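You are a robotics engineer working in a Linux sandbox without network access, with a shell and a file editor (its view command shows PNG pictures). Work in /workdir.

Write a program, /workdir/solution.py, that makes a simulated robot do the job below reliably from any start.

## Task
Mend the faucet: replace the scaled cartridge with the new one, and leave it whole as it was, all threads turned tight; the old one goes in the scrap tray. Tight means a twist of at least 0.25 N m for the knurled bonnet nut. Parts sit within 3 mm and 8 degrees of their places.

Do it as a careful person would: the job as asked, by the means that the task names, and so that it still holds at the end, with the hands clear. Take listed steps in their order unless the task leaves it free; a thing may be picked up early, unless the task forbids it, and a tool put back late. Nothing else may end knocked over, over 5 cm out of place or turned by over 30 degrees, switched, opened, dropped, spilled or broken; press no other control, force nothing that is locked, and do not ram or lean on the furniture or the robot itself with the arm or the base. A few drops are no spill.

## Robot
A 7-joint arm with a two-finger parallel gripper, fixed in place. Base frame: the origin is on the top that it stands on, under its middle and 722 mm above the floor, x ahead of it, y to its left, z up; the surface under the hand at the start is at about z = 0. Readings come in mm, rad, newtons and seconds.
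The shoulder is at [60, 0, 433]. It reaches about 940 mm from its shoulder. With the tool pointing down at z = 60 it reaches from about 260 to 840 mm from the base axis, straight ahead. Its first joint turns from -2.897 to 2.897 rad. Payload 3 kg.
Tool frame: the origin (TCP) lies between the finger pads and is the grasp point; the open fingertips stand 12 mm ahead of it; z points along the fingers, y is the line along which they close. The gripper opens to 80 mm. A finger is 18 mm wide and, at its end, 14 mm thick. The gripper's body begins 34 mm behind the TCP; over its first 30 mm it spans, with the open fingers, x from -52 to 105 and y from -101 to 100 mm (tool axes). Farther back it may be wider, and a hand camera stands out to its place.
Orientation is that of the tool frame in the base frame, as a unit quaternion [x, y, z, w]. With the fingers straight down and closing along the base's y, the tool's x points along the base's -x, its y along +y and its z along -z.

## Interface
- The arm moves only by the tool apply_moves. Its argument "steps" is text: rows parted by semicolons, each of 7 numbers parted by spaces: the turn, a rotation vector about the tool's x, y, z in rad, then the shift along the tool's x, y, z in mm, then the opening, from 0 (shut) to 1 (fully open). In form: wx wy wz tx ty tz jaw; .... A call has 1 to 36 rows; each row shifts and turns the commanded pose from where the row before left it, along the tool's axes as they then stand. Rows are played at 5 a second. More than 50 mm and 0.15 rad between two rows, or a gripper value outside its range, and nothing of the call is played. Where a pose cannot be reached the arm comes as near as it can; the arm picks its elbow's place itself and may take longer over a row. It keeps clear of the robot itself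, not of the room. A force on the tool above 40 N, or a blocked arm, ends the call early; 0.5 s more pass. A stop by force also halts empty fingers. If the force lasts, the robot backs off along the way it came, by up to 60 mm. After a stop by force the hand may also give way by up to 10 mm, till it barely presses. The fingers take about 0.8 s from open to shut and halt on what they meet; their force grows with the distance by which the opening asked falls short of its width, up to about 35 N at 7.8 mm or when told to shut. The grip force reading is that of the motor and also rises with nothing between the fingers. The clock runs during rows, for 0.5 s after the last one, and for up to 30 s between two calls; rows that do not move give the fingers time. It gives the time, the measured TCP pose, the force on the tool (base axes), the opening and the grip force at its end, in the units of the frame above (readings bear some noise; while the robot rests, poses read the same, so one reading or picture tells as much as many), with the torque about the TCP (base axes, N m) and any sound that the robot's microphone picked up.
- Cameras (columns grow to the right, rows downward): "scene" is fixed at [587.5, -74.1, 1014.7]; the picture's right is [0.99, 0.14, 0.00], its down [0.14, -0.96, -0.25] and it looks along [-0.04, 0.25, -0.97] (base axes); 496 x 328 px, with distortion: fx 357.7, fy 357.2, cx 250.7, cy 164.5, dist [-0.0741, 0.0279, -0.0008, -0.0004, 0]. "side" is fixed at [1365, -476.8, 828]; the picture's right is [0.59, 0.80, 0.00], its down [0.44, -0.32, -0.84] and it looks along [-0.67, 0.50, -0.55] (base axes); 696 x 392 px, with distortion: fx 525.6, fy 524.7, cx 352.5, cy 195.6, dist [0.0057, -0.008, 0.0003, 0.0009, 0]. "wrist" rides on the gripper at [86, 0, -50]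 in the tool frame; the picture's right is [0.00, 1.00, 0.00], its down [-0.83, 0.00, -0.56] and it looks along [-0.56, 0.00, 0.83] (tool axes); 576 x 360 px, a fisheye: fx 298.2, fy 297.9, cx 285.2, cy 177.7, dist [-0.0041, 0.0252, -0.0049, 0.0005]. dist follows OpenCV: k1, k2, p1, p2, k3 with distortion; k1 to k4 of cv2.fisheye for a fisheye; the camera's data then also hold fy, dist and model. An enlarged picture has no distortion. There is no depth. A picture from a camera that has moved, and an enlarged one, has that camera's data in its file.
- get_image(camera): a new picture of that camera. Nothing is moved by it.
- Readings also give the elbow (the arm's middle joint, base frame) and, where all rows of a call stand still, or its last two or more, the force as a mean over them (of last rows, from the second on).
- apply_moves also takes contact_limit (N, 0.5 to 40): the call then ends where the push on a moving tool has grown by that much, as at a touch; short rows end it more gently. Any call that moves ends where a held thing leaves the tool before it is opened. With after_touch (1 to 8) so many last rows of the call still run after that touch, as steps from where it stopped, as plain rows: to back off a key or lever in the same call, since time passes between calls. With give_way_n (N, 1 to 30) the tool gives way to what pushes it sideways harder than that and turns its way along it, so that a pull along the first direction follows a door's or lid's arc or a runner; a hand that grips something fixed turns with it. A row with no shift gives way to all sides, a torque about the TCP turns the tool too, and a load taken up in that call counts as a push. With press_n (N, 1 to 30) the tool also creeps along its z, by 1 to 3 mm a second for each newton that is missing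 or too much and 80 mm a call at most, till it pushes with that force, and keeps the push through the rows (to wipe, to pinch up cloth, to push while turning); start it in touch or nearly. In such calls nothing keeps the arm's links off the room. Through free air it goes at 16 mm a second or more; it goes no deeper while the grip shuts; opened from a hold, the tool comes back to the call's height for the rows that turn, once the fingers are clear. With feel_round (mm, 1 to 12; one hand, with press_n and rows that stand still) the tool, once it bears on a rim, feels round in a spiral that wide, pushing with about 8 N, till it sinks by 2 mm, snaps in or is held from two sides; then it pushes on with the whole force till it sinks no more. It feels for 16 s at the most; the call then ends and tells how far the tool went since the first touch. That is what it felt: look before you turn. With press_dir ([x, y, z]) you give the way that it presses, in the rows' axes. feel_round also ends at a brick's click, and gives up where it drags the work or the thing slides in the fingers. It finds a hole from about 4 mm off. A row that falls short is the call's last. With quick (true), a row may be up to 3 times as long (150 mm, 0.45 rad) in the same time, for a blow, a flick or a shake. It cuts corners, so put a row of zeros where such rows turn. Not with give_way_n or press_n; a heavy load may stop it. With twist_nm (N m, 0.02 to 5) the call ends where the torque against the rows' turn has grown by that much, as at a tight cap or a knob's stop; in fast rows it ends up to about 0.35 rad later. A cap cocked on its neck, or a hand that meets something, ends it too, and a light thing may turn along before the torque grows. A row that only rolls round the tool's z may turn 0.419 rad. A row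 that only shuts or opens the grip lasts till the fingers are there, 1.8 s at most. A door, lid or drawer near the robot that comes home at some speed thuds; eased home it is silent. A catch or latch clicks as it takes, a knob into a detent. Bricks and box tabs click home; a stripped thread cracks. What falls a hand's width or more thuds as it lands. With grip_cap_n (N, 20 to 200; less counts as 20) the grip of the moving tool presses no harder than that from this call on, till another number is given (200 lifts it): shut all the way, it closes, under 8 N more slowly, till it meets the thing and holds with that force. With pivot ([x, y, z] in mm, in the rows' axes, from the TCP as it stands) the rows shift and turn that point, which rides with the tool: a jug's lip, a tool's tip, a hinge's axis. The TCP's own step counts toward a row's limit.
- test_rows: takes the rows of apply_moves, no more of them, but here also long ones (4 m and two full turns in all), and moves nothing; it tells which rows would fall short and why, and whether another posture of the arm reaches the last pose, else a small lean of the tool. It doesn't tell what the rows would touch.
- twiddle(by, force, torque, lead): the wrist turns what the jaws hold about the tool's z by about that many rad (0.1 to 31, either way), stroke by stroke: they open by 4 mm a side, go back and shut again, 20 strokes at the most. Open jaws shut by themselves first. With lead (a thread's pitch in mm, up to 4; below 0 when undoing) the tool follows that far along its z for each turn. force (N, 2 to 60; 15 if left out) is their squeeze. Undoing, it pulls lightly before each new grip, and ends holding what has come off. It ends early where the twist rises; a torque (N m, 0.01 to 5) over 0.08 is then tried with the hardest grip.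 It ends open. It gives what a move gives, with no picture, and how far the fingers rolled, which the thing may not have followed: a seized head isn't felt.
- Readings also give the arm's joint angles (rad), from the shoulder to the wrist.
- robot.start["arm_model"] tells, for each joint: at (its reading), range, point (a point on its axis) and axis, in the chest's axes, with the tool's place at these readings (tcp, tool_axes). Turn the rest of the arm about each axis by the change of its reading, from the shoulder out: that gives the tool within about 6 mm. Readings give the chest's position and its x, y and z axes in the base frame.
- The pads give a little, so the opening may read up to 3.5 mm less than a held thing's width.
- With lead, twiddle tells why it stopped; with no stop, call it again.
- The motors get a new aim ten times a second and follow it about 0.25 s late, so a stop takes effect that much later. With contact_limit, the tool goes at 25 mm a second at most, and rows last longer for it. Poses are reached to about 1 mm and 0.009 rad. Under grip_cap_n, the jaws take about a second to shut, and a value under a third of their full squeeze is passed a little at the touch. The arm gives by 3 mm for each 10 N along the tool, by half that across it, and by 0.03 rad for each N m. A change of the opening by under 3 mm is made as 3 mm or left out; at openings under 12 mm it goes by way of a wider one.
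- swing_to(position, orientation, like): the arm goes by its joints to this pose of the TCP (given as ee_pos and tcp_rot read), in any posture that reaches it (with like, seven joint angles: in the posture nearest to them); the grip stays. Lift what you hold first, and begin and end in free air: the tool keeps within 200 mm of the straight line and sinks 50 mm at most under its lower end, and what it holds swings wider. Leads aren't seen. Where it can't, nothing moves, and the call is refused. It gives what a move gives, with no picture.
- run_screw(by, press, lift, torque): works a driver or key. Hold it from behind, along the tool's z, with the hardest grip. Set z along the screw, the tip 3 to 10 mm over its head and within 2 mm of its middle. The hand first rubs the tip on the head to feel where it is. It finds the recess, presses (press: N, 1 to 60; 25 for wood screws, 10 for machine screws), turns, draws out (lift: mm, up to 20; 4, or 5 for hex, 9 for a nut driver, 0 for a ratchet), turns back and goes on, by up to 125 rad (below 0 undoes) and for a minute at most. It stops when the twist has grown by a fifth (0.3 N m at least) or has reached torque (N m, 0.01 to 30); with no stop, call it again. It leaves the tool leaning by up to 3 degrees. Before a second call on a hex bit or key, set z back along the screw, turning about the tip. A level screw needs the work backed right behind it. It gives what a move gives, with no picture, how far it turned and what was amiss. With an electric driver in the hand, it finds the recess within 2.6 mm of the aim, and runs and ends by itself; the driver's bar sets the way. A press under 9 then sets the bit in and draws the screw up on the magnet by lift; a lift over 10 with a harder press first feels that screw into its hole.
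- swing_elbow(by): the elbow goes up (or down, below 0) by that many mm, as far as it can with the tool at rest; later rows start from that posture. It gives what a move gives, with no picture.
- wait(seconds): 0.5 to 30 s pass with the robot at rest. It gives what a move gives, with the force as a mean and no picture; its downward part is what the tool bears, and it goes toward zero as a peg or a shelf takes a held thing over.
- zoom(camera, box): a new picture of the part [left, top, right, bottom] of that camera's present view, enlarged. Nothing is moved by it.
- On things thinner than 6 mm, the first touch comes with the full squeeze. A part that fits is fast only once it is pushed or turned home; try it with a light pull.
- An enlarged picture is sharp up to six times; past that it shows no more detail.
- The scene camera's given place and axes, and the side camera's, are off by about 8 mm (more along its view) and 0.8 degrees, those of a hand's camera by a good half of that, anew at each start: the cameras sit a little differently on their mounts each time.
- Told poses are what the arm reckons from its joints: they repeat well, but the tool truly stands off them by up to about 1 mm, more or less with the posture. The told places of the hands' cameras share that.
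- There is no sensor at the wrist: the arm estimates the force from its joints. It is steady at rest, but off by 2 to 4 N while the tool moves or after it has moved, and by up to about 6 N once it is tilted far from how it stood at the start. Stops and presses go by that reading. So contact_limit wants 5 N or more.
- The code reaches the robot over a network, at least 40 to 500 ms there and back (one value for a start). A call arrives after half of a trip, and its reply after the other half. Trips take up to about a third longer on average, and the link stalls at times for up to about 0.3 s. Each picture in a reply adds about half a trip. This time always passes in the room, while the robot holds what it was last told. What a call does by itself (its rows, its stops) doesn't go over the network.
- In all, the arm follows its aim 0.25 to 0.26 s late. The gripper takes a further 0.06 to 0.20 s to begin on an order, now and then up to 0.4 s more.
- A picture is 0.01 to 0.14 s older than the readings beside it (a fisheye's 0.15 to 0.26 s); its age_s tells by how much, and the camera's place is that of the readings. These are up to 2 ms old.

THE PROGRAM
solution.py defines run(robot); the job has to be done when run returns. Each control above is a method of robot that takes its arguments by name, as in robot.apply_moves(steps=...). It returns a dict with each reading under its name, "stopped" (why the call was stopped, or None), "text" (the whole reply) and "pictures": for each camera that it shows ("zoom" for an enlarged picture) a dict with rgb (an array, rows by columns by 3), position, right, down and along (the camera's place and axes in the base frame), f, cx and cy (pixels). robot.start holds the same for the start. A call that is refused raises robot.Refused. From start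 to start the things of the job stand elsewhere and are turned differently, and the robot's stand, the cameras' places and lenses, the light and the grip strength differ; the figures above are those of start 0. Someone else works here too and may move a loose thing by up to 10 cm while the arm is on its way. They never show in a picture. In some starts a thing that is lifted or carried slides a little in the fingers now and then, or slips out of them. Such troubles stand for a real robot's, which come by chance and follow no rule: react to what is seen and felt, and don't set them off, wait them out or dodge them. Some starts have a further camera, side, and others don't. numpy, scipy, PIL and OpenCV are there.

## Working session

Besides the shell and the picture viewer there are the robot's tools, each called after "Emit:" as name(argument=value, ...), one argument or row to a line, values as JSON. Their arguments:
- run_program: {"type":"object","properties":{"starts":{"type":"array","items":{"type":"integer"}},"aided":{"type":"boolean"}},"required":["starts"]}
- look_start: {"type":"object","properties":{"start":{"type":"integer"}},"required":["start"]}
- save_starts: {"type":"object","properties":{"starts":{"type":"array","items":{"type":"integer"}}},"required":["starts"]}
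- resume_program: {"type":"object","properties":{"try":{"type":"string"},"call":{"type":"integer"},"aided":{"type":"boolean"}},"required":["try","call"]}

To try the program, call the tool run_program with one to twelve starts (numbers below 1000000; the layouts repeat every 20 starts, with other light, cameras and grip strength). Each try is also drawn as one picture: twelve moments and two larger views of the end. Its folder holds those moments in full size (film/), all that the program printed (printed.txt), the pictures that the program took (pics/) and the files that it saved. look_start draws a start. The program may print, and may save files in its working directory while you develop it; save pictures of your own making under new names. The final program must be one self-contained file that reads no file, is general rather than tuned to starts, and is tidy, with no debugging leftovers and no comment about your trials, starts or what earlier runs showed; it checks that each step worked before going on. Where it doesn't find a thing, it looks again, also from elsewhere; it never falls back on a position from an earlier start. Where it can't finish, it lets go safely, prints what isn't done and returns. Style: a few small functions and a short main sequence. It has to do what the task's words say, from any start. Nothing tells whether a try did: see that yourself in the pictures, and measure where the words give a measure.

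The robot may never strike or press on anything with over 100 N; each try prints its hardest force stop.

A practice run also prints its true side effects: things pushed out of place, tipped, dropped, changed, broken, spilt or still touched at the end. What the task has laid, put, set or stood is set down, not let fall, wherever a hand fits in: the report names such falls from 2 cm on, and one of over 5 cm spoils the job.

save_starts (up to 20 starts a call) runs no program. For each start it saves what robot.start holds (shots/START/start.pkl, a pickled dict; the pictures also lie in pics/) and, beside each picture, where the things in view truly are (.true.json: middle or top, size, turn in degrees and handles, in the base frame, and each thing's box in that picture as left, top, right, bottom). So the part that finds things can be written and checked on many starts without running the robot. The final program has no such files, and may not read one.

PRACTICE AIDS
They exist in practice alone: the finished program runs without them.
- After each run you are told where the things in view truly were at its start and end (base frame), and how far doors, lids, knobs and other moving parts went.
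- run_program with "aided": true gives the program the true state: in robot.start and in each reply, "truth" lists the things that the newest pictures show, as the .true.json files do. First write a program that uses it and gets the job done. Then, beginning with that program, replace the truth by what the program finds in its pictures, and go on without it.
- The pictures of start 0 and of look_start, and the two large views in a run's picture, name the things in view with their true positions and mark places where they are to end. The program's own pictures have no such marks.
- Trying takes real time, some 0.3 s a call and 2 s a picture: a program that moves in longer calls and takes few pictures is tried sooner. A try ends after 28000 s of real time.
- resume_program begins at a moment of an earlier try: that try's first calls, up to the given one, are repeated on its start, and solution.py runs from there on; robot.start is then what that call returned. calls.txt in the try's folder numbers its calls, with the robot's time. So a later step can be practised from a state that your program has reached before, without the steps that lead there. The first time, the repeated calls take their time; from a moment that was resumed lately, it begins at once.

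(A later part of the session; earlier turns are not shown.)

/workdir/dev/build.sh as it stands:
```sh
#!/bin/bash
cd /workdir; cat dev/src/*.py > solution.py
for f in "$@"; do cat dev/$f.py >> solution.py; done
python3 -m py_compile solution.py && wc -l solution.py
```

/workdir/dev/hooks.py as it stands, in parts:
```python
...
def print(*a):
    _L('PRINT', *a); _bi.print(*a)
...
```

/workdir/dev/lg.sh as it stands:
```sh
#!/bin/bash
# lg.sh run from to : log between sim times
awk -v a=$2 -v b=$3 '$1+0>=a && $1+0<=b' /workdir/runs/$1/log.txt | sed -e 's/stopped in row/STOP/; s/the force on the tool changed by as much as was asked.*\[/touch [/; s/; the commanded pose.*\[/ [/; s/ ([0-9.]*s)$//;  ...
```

```bash
cd /workdir; dev/lg.sh 063_start222 330 560 230 | grep -v -E "refine|travel"; sed -n 195,246p runs/062_start222/calls.txt | awk '{printf "%s:%s ", $1,$2}'; echo;  sed -n 195,250p runs/063_start222/calls.txt | awk '{printf "%s:%s ", $1,$2}'
```

```text
 335.4 c178   > {'contact_limit': 8} [167.3, 371.2, 15.9] h-120 l0 w67.6 F [-0.6, 1.3, -0.3] T [-0.33, -0.26, -0.04]  []
 337.2 c179 take bonnet nut w51.9 hold [0.2, -0.5, 15.9] h-30 l0 hand [167.2, 371.2, 15.9] h-120 l0
 350.4 c188 line_up hold [0.7, -0.6, 16.7] h-30 l-0 goal [257.5, 490.4, 104.1] h-75 l-0
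 354.7 c189   > {'contact_limit': 10} [257.9, 490.1, 111.8] h-75 l-0 w51.9 F [0.1, 0.3, -1.8] T [0.05, 0.0, -0.09] STOP 18: touch []
 361.4 c190   > {'press_n': 10, 'feel_round': 3} [257.7, 490.7, 103.7] h-75 l-0 w51.9 F [0.6, 0.8, -0.1] T [-0.19, -0.14, 0.13] STOP 4: it sank and bears again, or is held from two sides []
 370.0 c198 check_seated bonnet nut [0.19, 87.87]
 389.0 c206   > {'twist_nm': 0.35} [257.7, 490.0, 98.0] h-85 l-0 w52.0 F [0.3, -1.5, -1.8] T [-0.19, -0.04, 0.14] STOP 20: the torque grew by the amount asked []
 390.5 c207   > {} [257.7, 490.0, 98.0] h-88 l-0 w52.0 F [-0.7, 0.0, -0.3] T [-0.1, -0.07, -0.06]  []
 391.9 c208   > {} [257.6, 490.0, 98.0] h-91 l0 w52.0 F [-0.8, 0.7, 0.3] T [-0.12, -0.24, 0.05]  []
 393.4 c209   > {} [257.6, 490.0, 97.9] h-95 l0 w52.0 F [-0.7, 0.9, 0.2] T [-0.01, -0.15, 0.09]  []
 394.8 c210   > {} [257.6, 490.0, 97.9] h-98 l0 w52.0 F [0.7, 0.2, 0.6] T [-0.09, -0.06, 0.08]  []
 396.3 c211   > {} [257.5, 490.0, 97.9] h-102 l-0 w52.0 F [0.9, -1.0, -0.5] T [0.03, -0.18, 0.1]  []
 397.7 c212   > {} [257.5, 490.0, 97.9] h-105 l0 w52.0 F [-0.3, 0.4, -0.2] T [-0.01, -0.14, 0.03]  []
 399.2 c213   > {} [257.4, 490.0, 97.9] h-109 l-0 w52.0 F [1.1, 0.1, -0.4] T [-0.05, 0.0, 0.12]  []
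 400.6 c214   > {} [257.4, 490.0, 97.9] h-112 l0 w52.0 F [0.6, -0.1, -0.5] T [-0.16, -0.32, 0.01]  []
 418.2 c220   > {'twist_nm': 0.35} [256.5, 491.1, 97.6] h164 l0 w53.2 F [-3.5, -1.2, 1.2] T [-0.12, -0.29, 0.04]  []
 438.4 c226   > {'twist_nm': 0.35} [257.7, 491.2, 98.5] h164 l-0 w53.2 F [-0.6, 2.7, 0.1] T [-0.5, 0.08, -0.08]  []
 458.3 c232   > {'twist_nm': 0.35} [258.9, 490.3, 98.2] h164 l0 w51.9 F [-0.1, -2.7, 0.7] T [-0.09, -0.22, 0.01]  []
 477.4 c238   > {'twist_nm': 0.35} [257.7, 490.9, 98.7] h-166 l0 w51.9 F [0.5, 2.3, 2.0] T [-0.65, -0.34, -0.36] STOP 33: the torque grew by the amount asked []
 478.9 c239   > {} [257.6, 490.9, 98.7] h-167 l0 w52.0 F [1.1, 1.3, -0.3] T [0.38, -0.02, 0.46]  []
 480.4 c240   > {} [257.5, 490.8, 98.7] h-170 l0 w52.0 F [1.5, 2.6, -0.5] T [-1.05, -0.15, 0.47]  []
 481.8 c241   > {} [257.4, 490.9, 98.7] h-173 l0 w51.9 F [0.5, -1.4, -0.2] T [0.41, -0.29, 0.81]  []
 483.2 c242   > {} [256.9, 490.7, 98.7] h-177 l0 w52.4 F [-0.6, -1.7, -0.4] T [0.52, -0.23, 0.83]  []
 491.8 c250 check_seated bonnet nut [0.42, 83.24]
 499.4 c256 choose lever hold [0.0, -0.0, 15.0] h-105 l0 hand [78.0, 372.6, 14.1] h-60 l0 goal [257.7, 491.4, 111.4] y44.3 t0.0 by [257.7, 491.5, 126.4] h-61 l0
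 512.1 c263   > {'contact_limit': 8} [78.2, 372.8, 14.5] h-60 l0 w60.0 F [-1.2, 0.8, -0.5] T [-0.13, -0.3, 0.09]  []
 513.5 c264 take lever w42.4 hold [0.1, 0.1, 15.0] h-105 l0 hand [78.1, 372.5, 14.1] h-60 l0
 528.6 c274 line_up hold [-0.2, 0.2, 14.4] h-105 l-0 goal [257.3, 491.3, 125.8] h-61 l-0
 532.1 c275   > {'contact_limit': 10} [257.5, 491.3, 126.2] h-61 l-0 w42.4 F [0.0, 1.1, -0.5] T [-0.24, -0.11, 0.1] STOP 13: touch []
 536.0 c277   > {} [257.2, 491.7, 124.9] h-61 l-0 w42.4 F [-1.8, -5.7, 24.0] T [-0.34, 0.03, 0.13]  ['heard: snap']
 548.6 c286 check_seated lever [0.23, 110.16]
 548.6 c286 PRINT The faucet is mended.
 548.6 c286 end real 529s cpu 53s
195:362.8 196:363.0 197:363.6 198:365.7 199:366.9 200:369.0 201:370.1 202:371.1 203:373.1 204:385.3 205:387.0 206:393.9 207:394.9 208:396.0 209:397.9 210:405.8 211:407.0 212:413.9 213:414.9 214:416.0 215:417.8 216:426.8 217:428.5 218:435.4 219:436.4 220:438.6 221:444.9 222:446.4 223:447.8 224:449.3 225:450.7 226:452.2 227:453.6 228:455.1 229:456.6 230:457.8 231:462.2 232:463.3 233:465.1 234:474.1 235:475.6 236:477.1 237:478.7 238:480.2 239:481.6 240:483.1 241:484.5 242:486.0 243:487.2 244:488.7 245:488.9 246:490.7 
195:366.3 196:366.7 197:370.0 198:370.1 199:370.8 200:372.9 201:374.3 202:376.4 203:377.4 204:378.5 205:380.4 206:389.0 207:390.5 208:391.9 209:393.4 210:394.8 211:396.3 212:397.7 213:399.2 214:400.6 215:401.9 216:406.8 217:407.8 218:408.9 219:410.3 220:418.2 221:419.9 222:426.7 223:427.8 224:428.8 225:430.6 226:438.4 227:439.7 228:446.6 229:447.6 230:448.7 231:450.4 232:458.3 233:459.5 234:466.4 235:467.4 236:468.5 237:470.2 238:477.4 239:478.9 240:480.4 241:481.8 242:483.2 243:484.5 244:486.0 245:486.2 246:488.0 247:488.2 248:488.6 249:491.8 250:492.0 
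```

```bash
cd /workdir; cat > solution.py <<'E'
def run(robot):
    def show(tag, r): print(tag, 'T', r['torque'], 'F', r['ft_force'], 'w', r['width'], 'z', r['ee_pos'][2], 'q7', r['joint angles'][6], r['stopped'])
    show('last step', robot.start)
    show('held', robot.wait(seconds=2))
    show('open', robot.apply_moves(steps='0 0 0 0 0 0 0.8;0 0 0 0 0 0 0.8;0 0 0 0 0 0 0.8;0 0 0 0 0 0 0.8'))
    show('open rest', robot.wait(seconds=2))
    show('back', robot.apply_moves(steps='0 0 -0.12 0 0 0 0.8;0 0 0 0 0 0 0.8;0 0 0 0 0 0 0.8;0 0 0 0 0 0 0.8'))
    show('shut', robot.apply_moves(steps='0 0 0 0 0 0 0;0 0 0 0 0 0 0;0 0 0 0 0 0 0;0 0 0 0 0 0 0'))
    for k in range(10):
        show('undo %d' % k, robot.apply_moves(steps='0 0 -0.04 0 0 0 0;0 0 0 0 0 0 0;0 0 0 0 0 0 0;0 0 0 0 0 0 0'))
E
```

```text
(no output)
```

Emit:
resume_program(
  try="062_start222",
  call=242,
)

```text
start 222: the program ran to its end; ended at 511 s after 15 calls; force stops 1, the hardest at 40 N; side effects: wj bonnet is still touched; picture: runs/064_start222/film.png
truly, at the start (base frame, mm): new cartridge middle [168.0, 541.0, 32.0], turned 116.0 degrees; knurled bonnet nut middle [258.0, 491.0, 93.0], turned 45.0 degrees; faucet lever middle [281.0, 468.0, 129.0], turned 45.0 degrees; scrap tray top [463.0, 668.0, 4.0], turned 45.0 degrees
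truly, at the end (base frame, mm): new cartridge middle [259.0, 491.0, 98.0], turned 44.0 degrees; knurled bonnet nut middle [258.0, 491.0, 93.0], turned 80.0 degrees; faucet lever middle [101.0, 348.0, 18.0], turned 44.0 degrees; scaled cartridge middle [463.0, 667.0, 36.0], turned 0.0 degrees; scrap tray top [463.0, 668.0, 4.0], turned 45.0 degrees; scrap tray middle [463.0, 668.0, 14.0], turned 45.0 degrees; faucet leaflet middle [75.0, 724.0, 133.0], turned 33.0 degrees
last step T [-0.5, 0.15, 0.8] F [-0.2, 1.9, 0.2] w 52.0 z 98.5 q7 1.115 None
held T [0.57, -0.46, 0.56] F [-1.6, 1.2, -0.4] w 52.0 z 98.5 q7 1.124 None
open T [-0.08, -0.14, -0.06] F [0.6, -0.4, 0.4] w 64.0 z 98.5 q7 1.136 None
open rest T [-0.07, -0.14, -0.07] F [0.6, -0.4, 0.4] w 64.0 z 98.5 q7 1.136 None
back T [-0.1, -0.21, -0.01] F [0.5, 1.2, 0.0] w 64.0 z 98.5 q7 1.04 None
shut T [-0.5, -0.16, -0.17] F [0.2, 1.8, 1.4] w 52.6 z 98.4 q7 1.045 None
undo 0 T [0.27, -0.13, -0.45] F [0.3, 2.4, -0.2] w 52.6 z 98.4 q7 1.021 None
undo 1 T [0.49, 0.06, -0.39] F [0.4, -0.3, -0.2] w 52.6 z 98.4 q7 0.986 None
undo 2 T [-0.59, -0.18, -0.36] F [1.2, -0.8, 0.9] w 52.6 z 98.4 q7 0.948 None
undo 3 T [-0.52, -0.17, -0.19] F [0.5, 1.1, 0.4] w 52.6 z 98.3 q7 0.918 None
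undo 4 T [0.18, 0.02, -0.14] F [1.0, 0.8, -0.6] w 52.6 z 98.3 q7 0.88 None
undo 5 T [0.01, -0.09, -0.06] F [1.5, 0.4, -0.3] w 52.6 z 98.3 q7 0.852 None
undo 6 T [-0.07, -0.07, 0.05] F [0.5, -0.2, -0.9] w 52.5 z 98.3 q7 0.815 None
undo 7 T [-0.02, -0.09, -0.01] F [-2.2, -1.3, 0.8] w 52.4 z 98.3 q7 0.787 None
undo 8 T [-0.14, -0.07, 0.11] F [0.7, 0.5, 0.0] w 52.4 z 98.4 q7 0.756 None
undo 9 T [-0.28, -0.05, -0.05] F [1.3, 0.0, 0.7] w 52.4 z 98.4 q7 0.707 None
```

```bash
cd /workdir; dev/build.sh; cmp solution.py dev/final_062.py && cmp solution.py runs/062_start212/solution.py && echo same
```

```text
1296 solution.py
same
```

Emit:
run_program(
  starts=[304,305,306,307,308,309,310,311,312,315,318,319],
  aided=false,
)

```text
start 304: the program ran to its end; ended at 536 s after 289 calls; force stops 1, the hardest at 40 N; side effects: none; picture: runs/065_start304/film.png
truly, at the start (base frame, mm): new cartridge middle [212.0, 376.0, 32.0], turned 61.0 degrees; knurled bonnet nut middle [329.0, 421.0, 93.0], turned 45.0 degrees; faucet lever middle [352.0, 398.0, 129.0], turned 45.0 degrees; scrap tray top [534.0, 598.0, 4.0], turned 45.0 degrees; faucet leaflet middle [140.0, 570.0, 133.0], turned 49.0 degrees
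truly, at the end (base frame, mm): new cartridge middle [330.0, 420.0, 98.0], turned 46.0 degrees; knurled bonnet nut middle [329.0, 421.0, 93.0], turned 80.0 degrees; faucet lever middle [353.0, 398.0, 129.0], turned 47.0 degrees; scaled cartridge middle [534.0, 599.0, 36.0], turned 0.0 degrees; scrap tray top [534.0, 598.0, 4.0], turned 45.0 degrees; faucet leaflet middle [140.0, 570.0, 133.0], turned 49.0 degrees
The faucet is mended.

start 305: the program ran to its end; ended at 613 s after 303 calls; force stops 1, the hardest at 40 N; side effects: none; picture: runs/065_start305/film.png
truly, at the start (base frame, mm): new cartridge middle [583.0, -289.0, 32.0], turned 70.0 degrees; knurled bonnet nut middle [463.0, -202.0, 93.0], turned 135.0 degrees; faucet lever middle [486.0, -178.0, 129.0], turned 135.0 degrees; scrap tray top [286.0, 4.0, 4.0], turned 135.0 degrees; faucet leaflet middle [348.0, -481.0, 133.0], turned 132.0 degrees; scrap tray middle [286.0, 4.0, 14.0], turned 135.0 degrees
truly, at the end (base frame, mm): new cartridge middle [464.0, -200.0, 98.0], turned 137.0 degrees; knurled bonnet nut middle [463.0, -202.0, 93.0], turned 174.0 degrees; faucet lever middle [486.0, -178.0, 129.0], turned 136.0 degrees; scaled cartridge middle [285.0, 0.0, 36.0], turned -121.0 degrees; scrap tray top [286.0, 4.0, 4.0], turned 135.0 degrees; faucet leaflet middle [348.0, -481.0, 133.0], turned 132.0 degrees
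Mishap: the new cartridge does not sit right.
The faucet is mended.

start 306: the program ran to its end; ended at 521 s after 275 calls; force stops 0; side effects: none; picture: runs/065_start306/film.png
truly, at the start (base frame, mm): new cartridge middle [397.0, 195.0, 32.0], turned 62.0 degrees; knurled bonnet nut middle [329.0, 421.0, 93.0], turned 45.0 degrees; faucet lever middle [352.0, 398.0, 129.0], turned 45.0 degrees; scrap tray top [534.0, 598.0, 4.0], turned 45.0 degrees
truly, at the end (base frame, mm): new cartridge middle [330.0, 419.0, 98.0], turned 44.0 degrees; knurled bonnet nut middle [329.0, 421.0, 93.0], turned 109.0 degrees; faucet lever middle [352.0, 397.0, 129.0], turned 44.0 degrees; scaled cartridge middle [533.0, 595.0, 36.0], turned 0.0 degrees; scrap tray top [534.0, 598.0, 4.0], turned 45.0 degrees; faucet leaflet middle [81.0, 572.0, 133.0], turned 59.0 degrees
The faucet is mended.

start 307: the program ran to its end; ended at 659 s after 300 calls; force stops 0; side effects: none; picture: runs/065_start307/film.png
truly, at the start (base frame, mm): new cartridge middle [401.0, 276.0, 32.0], turned -6.0 degrees; knurled bonnet nut middle [329.0, 421.0, 93.0], turned 45.0 degrees; faucet lever middle [352.0, 398.0, 129.0], turned 45.0 degrees; scrap tray top [534.0, 598.0, 4.0], turned 45.0 degrees; faucet leaflet middle [88.0, 558.0, 133.0], turned 51.0 degrees
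truly, at the end (base frame, mm): new cartridge middle [330.0, 420.0, 98.0], turned 46.0 degrees; knurled bonnet nut middle [329.0, 421.0, 93.0], turned 109.0 degrees; faucet lever middle [352.0, 398.0, 129.0], turned 45.0 degrees; scaled cartridge middle [533.0, 598.0, 36.0], turned 0.0 degrees; scrap tray top [534.0, 598.0, 4.0], turned 45.0 degrees; faucet leaflet middle [88.0, 558.0, 133.0], turned 51.0 degrees
Mishap: the new cartridge has been moved.
The faucet is mended.

start 308: the program ran to its end; ended at 559 s after 288 calls; force stops 0; side effects: none; picture: runs/065_start308/film.png
truly, at the start (base frame, mm): new cartridge middle [722.0, 193.0, 32.0], turned -31.0 degrees; knurled bonnet nut middle [570.0, 135.0, 93.0], turned -180.0 degrees; faucet lever middle [570.0, 168.0, 129.0], turned 180.0 degrees; scrap tray top [300.0, 155.0, 4.0], turned 180.0 degrees; scrap tray middle [300.0, 155.0, 14.0], turned 180.0 degrees; valve box middle [190.0, 365.0, 25.0], turned -170.0 degrees
truly, at the end (base frame, mm): new cartridge middle [570.0, 137.0, 98.0], turned -180.0 degrees; knurled bonnet nut middle [570.0, 135.0, 93.0], turned 129.0 degrees; faucet lever middle [570.0, 168.0, 129.0], turned 179.0 degrees; scaled cartridge middle [298.0, 156.0, 36.0], turned -90.0 degrees; scrap tray top [300.0, 155.0, 4.0], turned -180.0 degrees; faucet leaflet middle [521.0, -71.0, 133.0], turned -176.0 degrees
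Mishap: the bonnet nut has been moved.
The faucet is mended.

start 309: the program ran to its end; ended at 582 s after 298 calls; force stops 0; side effects: none; picture: runs/065_start309/film.png
truly, at the start (base frame, mm): new cartridge middle [295.0, 376.0, 32.0], turned -174.0 degrees; knurled bonnet nut middle [329.0, 492.0, 93.0], turned 45.0 degrees; faucet lever middle [352.0, 468.0, 129.0], turned 45.0 degrees; scaled cartridge middle [330.0, 491.0, 98.0], turned 45.0 degrees; scrap tray top [534.0, 668.0, 4.0], turned 45.0 degrees
truly, at the end (base frame, mm): new cartridge middle [330.0, 491.0, 98.0], turned 44.0 degrees; knurled bonnet nut middle [329.0, 492.0, 93.0], turned 84.0 degrees; faucet lever middle [352.0, 468.0, 129.0], turned 45.0 degrees; scaled cartridge middle [531.0, 665.0, 36.0], turned -30.0 degrees; scrap tray top [534.0, 668.0, 4.0], turned 45.0 degrees; faucet leaflet middle [102.0, 542.0, 133.0], turned 60.0 degrees
The faucet is mended.

start 310: the program ran to its end; ended at 663 s after 322 calls; force stops 0; side effects: none; picture: runs/065_start310/film.png
truly, at the start (base frame, mm): new cartridge middle [705.0, 153.0, 32.0], turned -93.0 degrees; knurled bonnet nut middle [570.0, 235.0, 93.0], turned -180.0 degrees; faucet lever middle [570.0, 268.0, 129.0], turned 180.0 degrees; scrap tray top [300.0, 255.0, 4.0], turned 180.0 degrees; scrap tray middle [300.0, 255.0, 14.0], turned 180.0 degrees; valve box middle [190.0, 465.0, 25.0], turned -170.0 degrees
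truly, at the end (base frame, mm): new cartridge middle [570.0, 237.0, 98.0], turned -179.0 degrees; knurled bonnet nut middle [570.0, 235.0, 93.0], turned -144.0 degrees; faucet lever middle [570.0, 268.0, 129.0], turned -179.0 degrees; scaled cartridge middle [301.0, 254.0, 36.0], turned -84.0 degrees; scrap tray top [300.0, 255.0, 4.0], turned 180.0 degrees; faucet leaflet middle [433.0, -75.0, 133.0], turned -162.0 degrees
Mishap: the new cartridge does not sit right.
Mishap: the lever slipped in the fingers.
The faucet is mended.

start 311: the program ran to its end; ended at 609 s after 273 calls; force stops 0; side effects: none; picture: runs/065_start311/film.png
truly, at the start (base frame, mm): new cartridge middle [86.0, 629.0, 32.0], turned -114.0 degrees; knurled bonnet nut middle [265.0, 570.0, 93.0], turned -90.0 degrees; faucet lever middle [232.0, 570.0, 129.0], turned -90.0 degrees; scrap tray top [245.0, 300.0, 4.0], turned -90.0 degrees; scrap tray middle [245.0, 300.0, 14.0], turned -90.0 degrees; faucet leaflet middle [617.0, 599.0, 133.0], turned -81.0 degrees
truly, at the end (base frame, mm): new cartridge middle [263.0, 570.0, 98.0], turned -91.0 degrees; knurled bonnet nut middle [265.0, 570.0, 93.0], turned -26.0 degrees; faucet lever middle [232.0, 572.0, 129.0], turned -93.0 degrees; scaled cartridge middle [244.0, 299.0, 36.0], turned -57.0 degrees; scrap tray top [245.0, 300.0, 4.0], turned -90.0 degrees; faucet leaflet middle [617.0, 599.0, 133.0], turned -81.0 degrees; scrap tray middle [245.0, 300.0, 14.0], turned -90.0 degrees
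The faucet is mended.

start 312: the program ran to its end; ended at 755 s after 352 calls; force stops 0; side effects: none; picture: runs/065_start312/film.png
truly, at the start (base frame, mm): new cartridge middle [362.0, -327.0, 32.0], turned 136.0 degrees; knurled bonnet nut middle [534.0, -272.0, 93.0], turned 135.0 degrees; faucet lever middle [557.0, -249.0, 129.0], turned 135.0 degrees; scrap tray top [357.0, -67.0, 4.0], turned 135.0 degrees; scrap tray middle [357.0, -67.0, 14.0], turned 135.0 degrees; valve box middle [428.0, 159.0, 25.0], turned 145.0 degrees
truly, at the end (base frame, mm): new cartridge middle [535.0, -271.0, 98.0], turned 132.0 degrees; knurled bonnet nut middle [534.0, -272.0, 93.0], turned -128.0 degrees; faucet lever middle [558.0, -250.0, 129.0], turned 133.0 degrees; scaled cartridge middle [357.0, -69.0, 36.0], turned -152.0 degrees; scrap tray top [357.0, -67.0, 4.0], turned 135.0 degrees; faucet leaflet middle [227.0, -420.0, 133.0], turned 138.0 degrees
Mishap: the new cartridge slipped in the fingers.
Mishap: the new cartridge slipped in the fingers.
Mishap: the bonnet nut slipped in the fingers.
Mishap: the lever slipped in the fingers.
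The faucet is mended.

start 315: the program ran to its end; ended at 789 s after 365 calls; force stops 0; side effects: none; picture: runs/065_start315/film.png
truly, at the start (base frame, mm): new cartridge middle [262.0, 256.0, 32.0], turned 116.0 degrees; knurled bonnet nut middle [329.0, 350.0, 93.0], turned 45.0 degrees; faucet lever middle [352.0, 327.0, 129.0], turned 45.0 degrees; scrap tray top [534.0, 527.0, 4.0], turned 45.0 degrees; faucet leaflet middle [181.0, 650.0, 133.0], turned 45.0 degrees
truly, at the end (base frame, mm): new cartridge middle [330.0, 349.0, 98.0], turned 45.0 degrees; knurled bonnet nut middle [329.0, 350.0, 93.0], turned 113.0 degrees; faucet lever middle [352.0, 327.0, 129.0], turned 45.0 degrees; scaled cartridge middle [534.0, 525.0, 36.0], turned 0.0 degrees; scrap tray top [534.0, 527.0, 4.0], turned 45.0 degrees
Mishap: the bonnet nut slipped in the fingers.
Mishap: the bonnet nut has been moved.
The faucet is mended.

start 318: the program ran to its end; ended at 578 s after 270 calls; force stops 0; side effects: none; picture: runs/065_start318/film.png
truly, at the start (base frame, mm): new cartridge middle [732.0, 188.0, 32.0], turned 125.0 degrees; knurled bonnet nut middle [570.0, 235.0, 93.0], turned -180.0 degrees; faucet lever middle [570.0, 268.0, 129.0], turned 180.0 degrees; scrap tray top [300.0, 255.0, 4.0], turned 180.0 degrees; valve box middle [190.0, 465.0, 25.0], turned -170.0 degrees; scrap tray middle [300.0, 255.0, 14.0], turned 180.0 degrees
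truly, at the end (base frame, mm): new cartridge middle [570.0, 237.0, 98.0], turned 176.0 degrees; knurled bonnet nut middle [570.0, 235.0, 93.0], turned -144.0 degrees; faucet lever middle [571.0, 268.0, 129.0], turned 178.0 degrees; scaled cartridge middle [298.0, 254.0, 36.0], turned -89.0 degrees; scrap tray top [300.0, 255.0, 4.0], turned -180.0 degrees; faucet leaflet middle [599.0, -26.0, 133.0], turned 169.0 degrees
The faucet is mended.

start 319: the program ran to its end; ended at 605 s after 288 calls; force stops 0; side effects: none; picture: runs/065_start319/film.png
truly, at the start (base frame, mm): new cartridge middle [193.0, 472.0, 32.0], turned 73.0 degrees; knurled bonnet nut middle [258.0, 421.0, 93.0], turned 45.0 degrees; faucet lever middle [281.0, 397.0, 129.0], turned 45.0 degrees; scrap tray top [463.0, 598.0, 4.0], turned 45.0 degrees; faucet leaflet middle [127.0, 638.0, 133.0], turned 52.0 degrees
truly, at the end (base frame, mm): new cartridge middle [259.0, 420.0, 98.0], turned 45.0 degrees; knurled bonnet nut middle [258.0, 421.0, 93.0], turned 80.0 degrees; faucet lever middle [281.0, 397.0, 129.0], turned 45.0 degrees; scaled cartridge middle [462.0, 597.0, 36.0], turned -3.0 degrees; scrap tray top [463.0, 598.0, 4.0], turned 45.0 degrees; faucet leaflet middle [127.0, 638.0, 133.0], turned 52.0 degrees
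Mishap: the new cartridge has been moved.
The faucet is mended.
```

View /workdir/runs/065_start312/film.png

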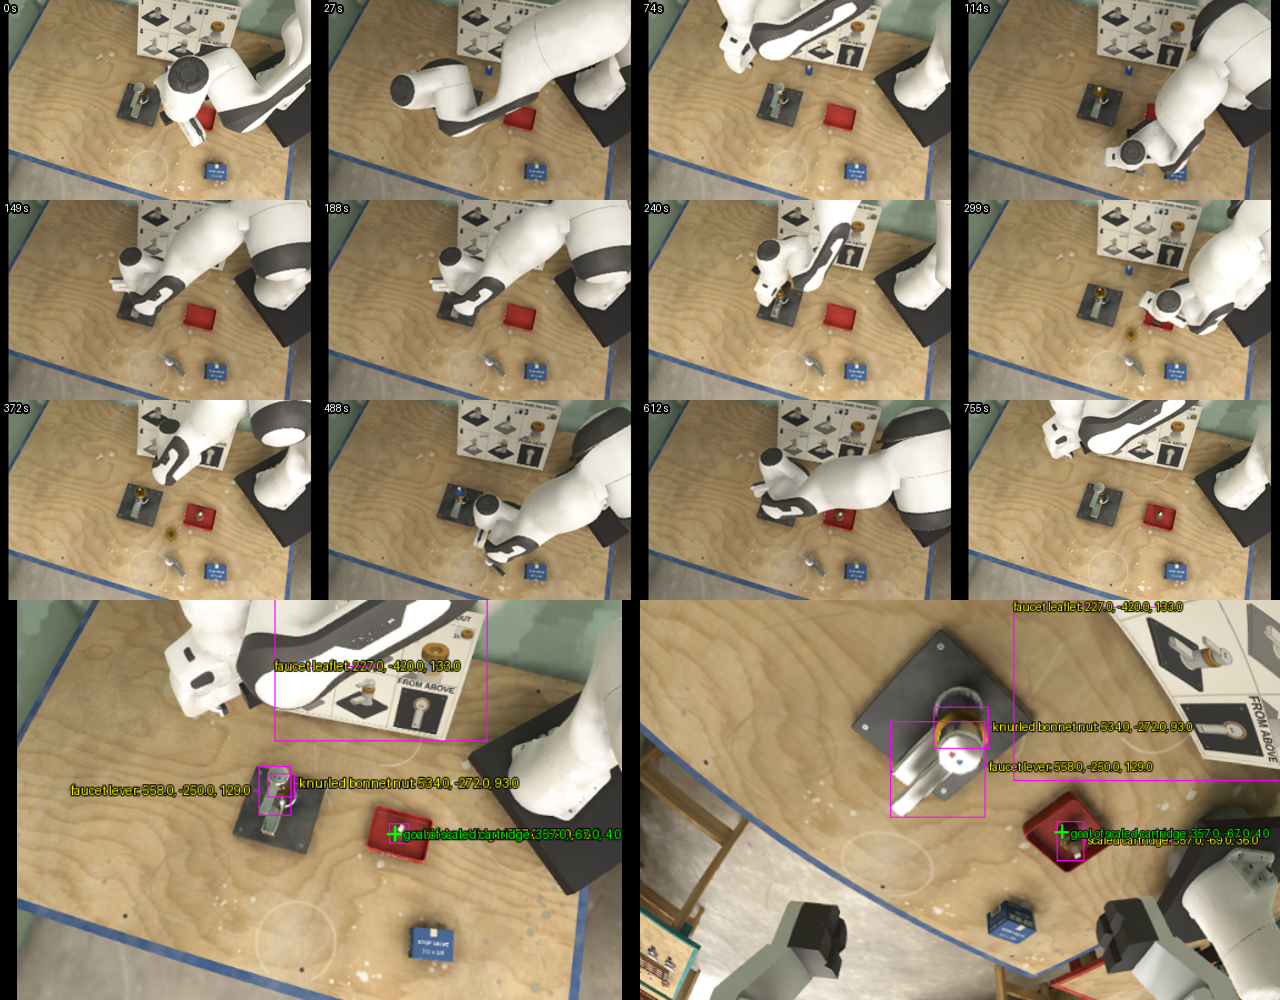

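```bash
cd /workdir; grep -n "does not sit" runs/061_start211/log.txt; t=$(grep "does not sit" runs/061_start211/log.txt | awk '{print int($1)}'); dev/lg.sh 061_start211 $((t-45)) $((t+75)) 200 | grep -v travel; ls runs/065_start305/pics/*.png | xargs -n1 basename | tr '\n' ' '; echo; grep -E "zoom|get_image" runs/065_start305/calls.txt | tr '\n' ';'
```

```text
108: 315.7 c164 PRINT Mishap: the new cartridge does not sit right.
 274.2 c136 refine new cartridge n1 p1 [86.7, 630.3, 0.5] y-166.0 t0.3 q0.55
 274.2 c136 refine new cartridge n8 p1 [86.6, 630.3, 0.2] y-32.4 t0.1 q0.71
 278.5 c139 refine new cartridge n6 p2 [86.6, 630.5, 0.5] y-28.9 t0.4 q0.67
 278.5 c139 refine new cartridge n1 p2 [86.6, 630.4, 0.5] y-112.9 t0.2 q0.76
 278.5 c139 refine new cartridge n1 p2 [86.6, 630.3, 0.5] y-113.0 t0.0 q0.76
 278.5 c139 choose new cartridge hold [0.0, 0.0, 46.0] h0 l0 hand [86.6, 630.3, 46.5] h-113 l-0 goal [264.3, 572.7, 66.5] y-90.1 t0.1 by [264.3, 572.6, 112.5] h-90 l-0
 285.4 c144 refine new cartridge n1 p1 [86.7, 630.6, 0.5] y-113.3 t0.1 q0.73
 289.0 c146   > {'contact_limit': 8} [87.0, 630.0, 47.1] h-113 l-0 w38.5 F [1.1, 0.1, 2.4] T [0.04, -0.02, 0.12]  []
 290.5 c147 take new cartridge w22.9 hold [0.4, 0.5, 46.7] h-1 l-0 hand [86.9, 630.0, 47.2] h-114 l-0
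 299.4 c152 refine new cartridge n3 p1 [264.2, 573.2, 101.7] y-92.6 t0.3 q0.80
 299.4 c152 refine faucet n1 p1 [264.2, 572.9, 0.8] y-90.1 t0.1 q0.63
 303.0 c155 line_up hold [0.8, 0.2, 46.5] h2 l-0 goal [264.4, 572.0, 113.0] h-88 l-0
 307.1 c156   > {'contact_limit': 10} [264.2, 572.3, 113.1] h-88 l-0 w22.9 F [1.1, -1.2, 2.8] T [0.12, -0.04, 0.21] STOP 16: touch []
 311.8 c161 refine new cartridge n1 p1 [264.5, 571.4, 68.0] y-89.0 t0.7 q0.74
 315.7 c164 refine new cartridge n6 p2 [264.6, 572.5, 66.8] y-88.9 t0.9 q0.70
 315.7 c164 refine new cartridge n1 p2 [264.6, 572.5, 66.8] y-89.0 t0.9 q0.70
 315.7 c164 refine new cartridge n1 p2 [264.2, 572.2, 66.8] y-84.3 t0.0 q0.72
 315.7 c164 PRINT Mishap: the new cartridge does not sit right.
 317.9 c167 refine new cartridge n1 p1 [265.6, 572.2, 67.5] y-84.4 t1.0 q0.77
 321.7 c170 refine new cartridge n6 p2 [264.9, 571.9, 66.5] y-88.2 t1.0 q0.72
 321.7 c170 refine new cartridge n1 p2 [264.3, 571.9, 66.7] y-87.4 t0.4 q0.70
 321.7 c170 refine new cartridge n1 p2 [264.5, 572.1, 66.7] y-85.7 t0.0 q0.69
 321.7 c170 choose new cartridge hold [0.0, 0.0, 46.0] h-30 l0 hand [264.5, 572.1, 112.7] h-116 l0 goal [264.3, 572.7, 66.5] y-90.1 t0.1 by [264.3, 572.6, 112.5] h-120 l-0
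 327.9 c174 refine new cartridge n1 p1 [264.3, 571.9, 66.7] y-85.7 t0.0 q0.73
 331.5 c176   > {'contact_limit': 8} [265.0, 571.7, 113.0] h-116 l0 w38.9 F [1.7, -0.2, 0.6] T [-0.02, 0.01, 0.24]  []
 332.9 c177 take new cartridge w22.9 hold [0.1, 0.6, 46.3] h-30 l0 hand [264.9, 571.8, 113.0] h-116 l0
 338.6 c181 refine new cartridge n3 p1 [264.9, 572.9, 101.3] y-93.5 t0.2 q0.78
 338.6 c181 refine faucet n1 p1 [264.4, 572.7, 0.8] y-90.1 t0.1 q0.56
 342.1 c184 line_up hold [0.8, 0.3, 46.7] h-27 l0 goal [264.7, 571.9, 113.2] h-117 l-0
 346.2 c185   > {'contact_limit': 10} [265.2, 571.9, 113.1] h-117 l-0 w22.9 F [0.2, 0.5, 2.8] T [-0.13, -0.2, 0.11] STOP 16: touch []
 350.9 c190 refine new cartridge n1 p1 [263.6, 571.9, 69.0] y-88.6 t0.3 q0.77
 354.7 c193 refine new cartridge n6 p2 [264.6, 572.5, 66.5] y-89.9 t0.4 q0.69
 354.7 c193 refine new cartridge n1 p2 [264.6, 572.5, 66.5] y-89.9 t0.4 q0.69
 354.7 c193 refine new cartridge n1 p2 [264.3, 572.7, 66.5] y-89.8 t0.0 q0.70
 354.7 c193 check_seated new cartridge [0.13, 65.68]
 358.7 c196 refine bonnet nut n1 p1 [113.2, 425.3, 0.5] y-59.9 t0.4 q0.90
 362.4 c199 refine bonnet nut n6 p2 [113.2, 425.6, 0.3] y-60.0 t0.3 q0.83
 362.4 c199 refine bonnet nut n1 p2 [113.1, 425.5, 0.4] y-59.9 t0.3 q0.83
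 362.4 c199 refine bonnet nut n1 p2 [113.2, 425.5, 0.4] y-60.0 t0.0 q0.83
 362.4 c199 choose bonnet nut hold [0.0, 0.0, 15.5] h-60 l0 hand [113.2, 425.5, 15.9] h-120 l-0 goal [264.3, 572.7, 88.8] y-0.1 t0.1 by [264.3, 572.6, 104.3] h-60 l-0
 368.4 c204 refine bonnet nut n1 p1 [113.6, 425.6, 0.3] y-60.0 t0.0 q0.86
 371.9 c206   > {'contact_limit': 8} [113.8, 425.4, 15.4] h-120 l0 w68.1 F [-0.4, 0.8, 2.2] T [-0.18, -0.23, 0.25]  []
 373.4 c207 take bonnet nut w51.8 hold [0.0, 0.1, 15.2] h-60 l0 hand [113.7, 425.6, 15.5] h-120 l0
 382.0 c212 refine bonnet nut n3 p1 [264.3, 572.9, 137.6] y-0.0 t0.1 q0.88
 382.0 c212 refine faucet n1 p1 [264.4, 572.6, 0.8] y-90.1 t0.1 q0.58
 383.5 c213 line_up hold [-0.3, -0.3, 15.3] h-60 l-0 goal [264.1, 572.3, 104.1] h-60 l-0
 388.4 c214   > {'contact_limit': 10} [263.7, 572.4, 103.8] h-60 l0 w51.8 F [0.5, -0.3, 0.7] T [-0.15, -0.03, 0.24] STOP 21: touch []
000_scene.png 000_side.png 000_wrist.png 003_zoom.png 006_zoom.png 010_zoom.png 014_zoom.png 017_zoom.png 021_zoom.png 024_wrist.png 027_wrist.png 029_wrist.png 032_zoom.png 034_zoom.png 040_zoom.png 057_zoom.png 060_zoom.png 067_zoom.png 122_zoom.png 126_zoom.png 129_zoom.png 132_zoom.png 138_zoom.png 146_zoom.png 155_zoom.png 158_zoom.png 161_zoom.png 164_zoom.png 170_zoom.png 180_zoom.png 189_zoom.png 192_zoom.png 196_zoom.png 199_zoom.png 204_zoom.png 213_zoom.png 222_zoom.png 226_zoom.png 229_zoom.png 232_zoom.png 237_zoom.png 247_zoom.png 255_zoom.png 258_zoom.png 300_zoom.png 303_zoom.png 306_zoom.png 309_zoom.png 316_zoom.png 325_zoom.png 339_zoom.png 341_zoom.png 
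2 12.9 s zoom;5 17.6 s zoom;8 20.3 s zoom;11 25.3 s zoom;14 29.0 s zoom;17 32.2 s zoom;20 37.1 s get_image;22 40.8 s get_image;24 44.6 s get_image;26 68.1 s zoom;28 71.3 s zoom;33 84.4 s zoom;46 108.9 s zoom;49 113.0 s zoom;54 125.5 s zoom;100 232.1 s zoom;103 238.1 s zoom;106 241.3 s zoom;109 245.0 s zoom;114 281.3 s zoom;121 295.6 s zoom;129 306.6 s zoom;132 312.8 s zoom;135 317.9 s zoom;138 321.6 s zoom;143 329.6 s zoom;152 343.8 s zoom;161 356.2 s zoom;164 359.9 s zoom;167 362.1 s zoom;170 365.8 s zoom;175 375.3 s zoom;183 386.9 s zoom;192 398.8 s zoom;195 402.6 s zoom;198 406.7 s zoom;201 410.6 s zoom;206 416.8 s zoom;215 431.6 s zoom;223 443.9 s zoom;226 447.7 s zoom;264 553.3 s zoom;267 557.0 s zoom;270 560.7 s zoom;273 564.4 s zoom;279 574.7 s zoom;288 590.0 s zoom;301 609.7 s zoom;303 613.1 s zoom;
```

```bash
cd /workdir; cmp solution.py runs/065_start319/solution.py && cmp solution.py runs/062_start212/solution.py && echo same; cat runs/062_*/printed.txt runs/065_*/printed.txt | sort | uniq -c; for k in slipped "been moved" "sit right"; do echo "$k: $(grep -l "$k" runs/062_*/printed.txt runs/065_*/printed.txt | wc -l) tries"; done
```

```text
same
      2 Mishap: the bonnet nut has been moved.
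      3 Mishap: the bonnet nut slipped in the fingers.
      3 Mishap: the lever slipped in the fingers.
      2 Mishap: the new cartridge does not sit right.
      5 Mishap: the new cartridge has been moved.
      3 Mishap: the new cartridge slipped in the fingers.
      2 Mishap: the scaled cartridge slipped in the fingers.
     24 The faucet is mended.
slipped: 7 tries
been moved: 7 tries
sit right: 2 tries
```

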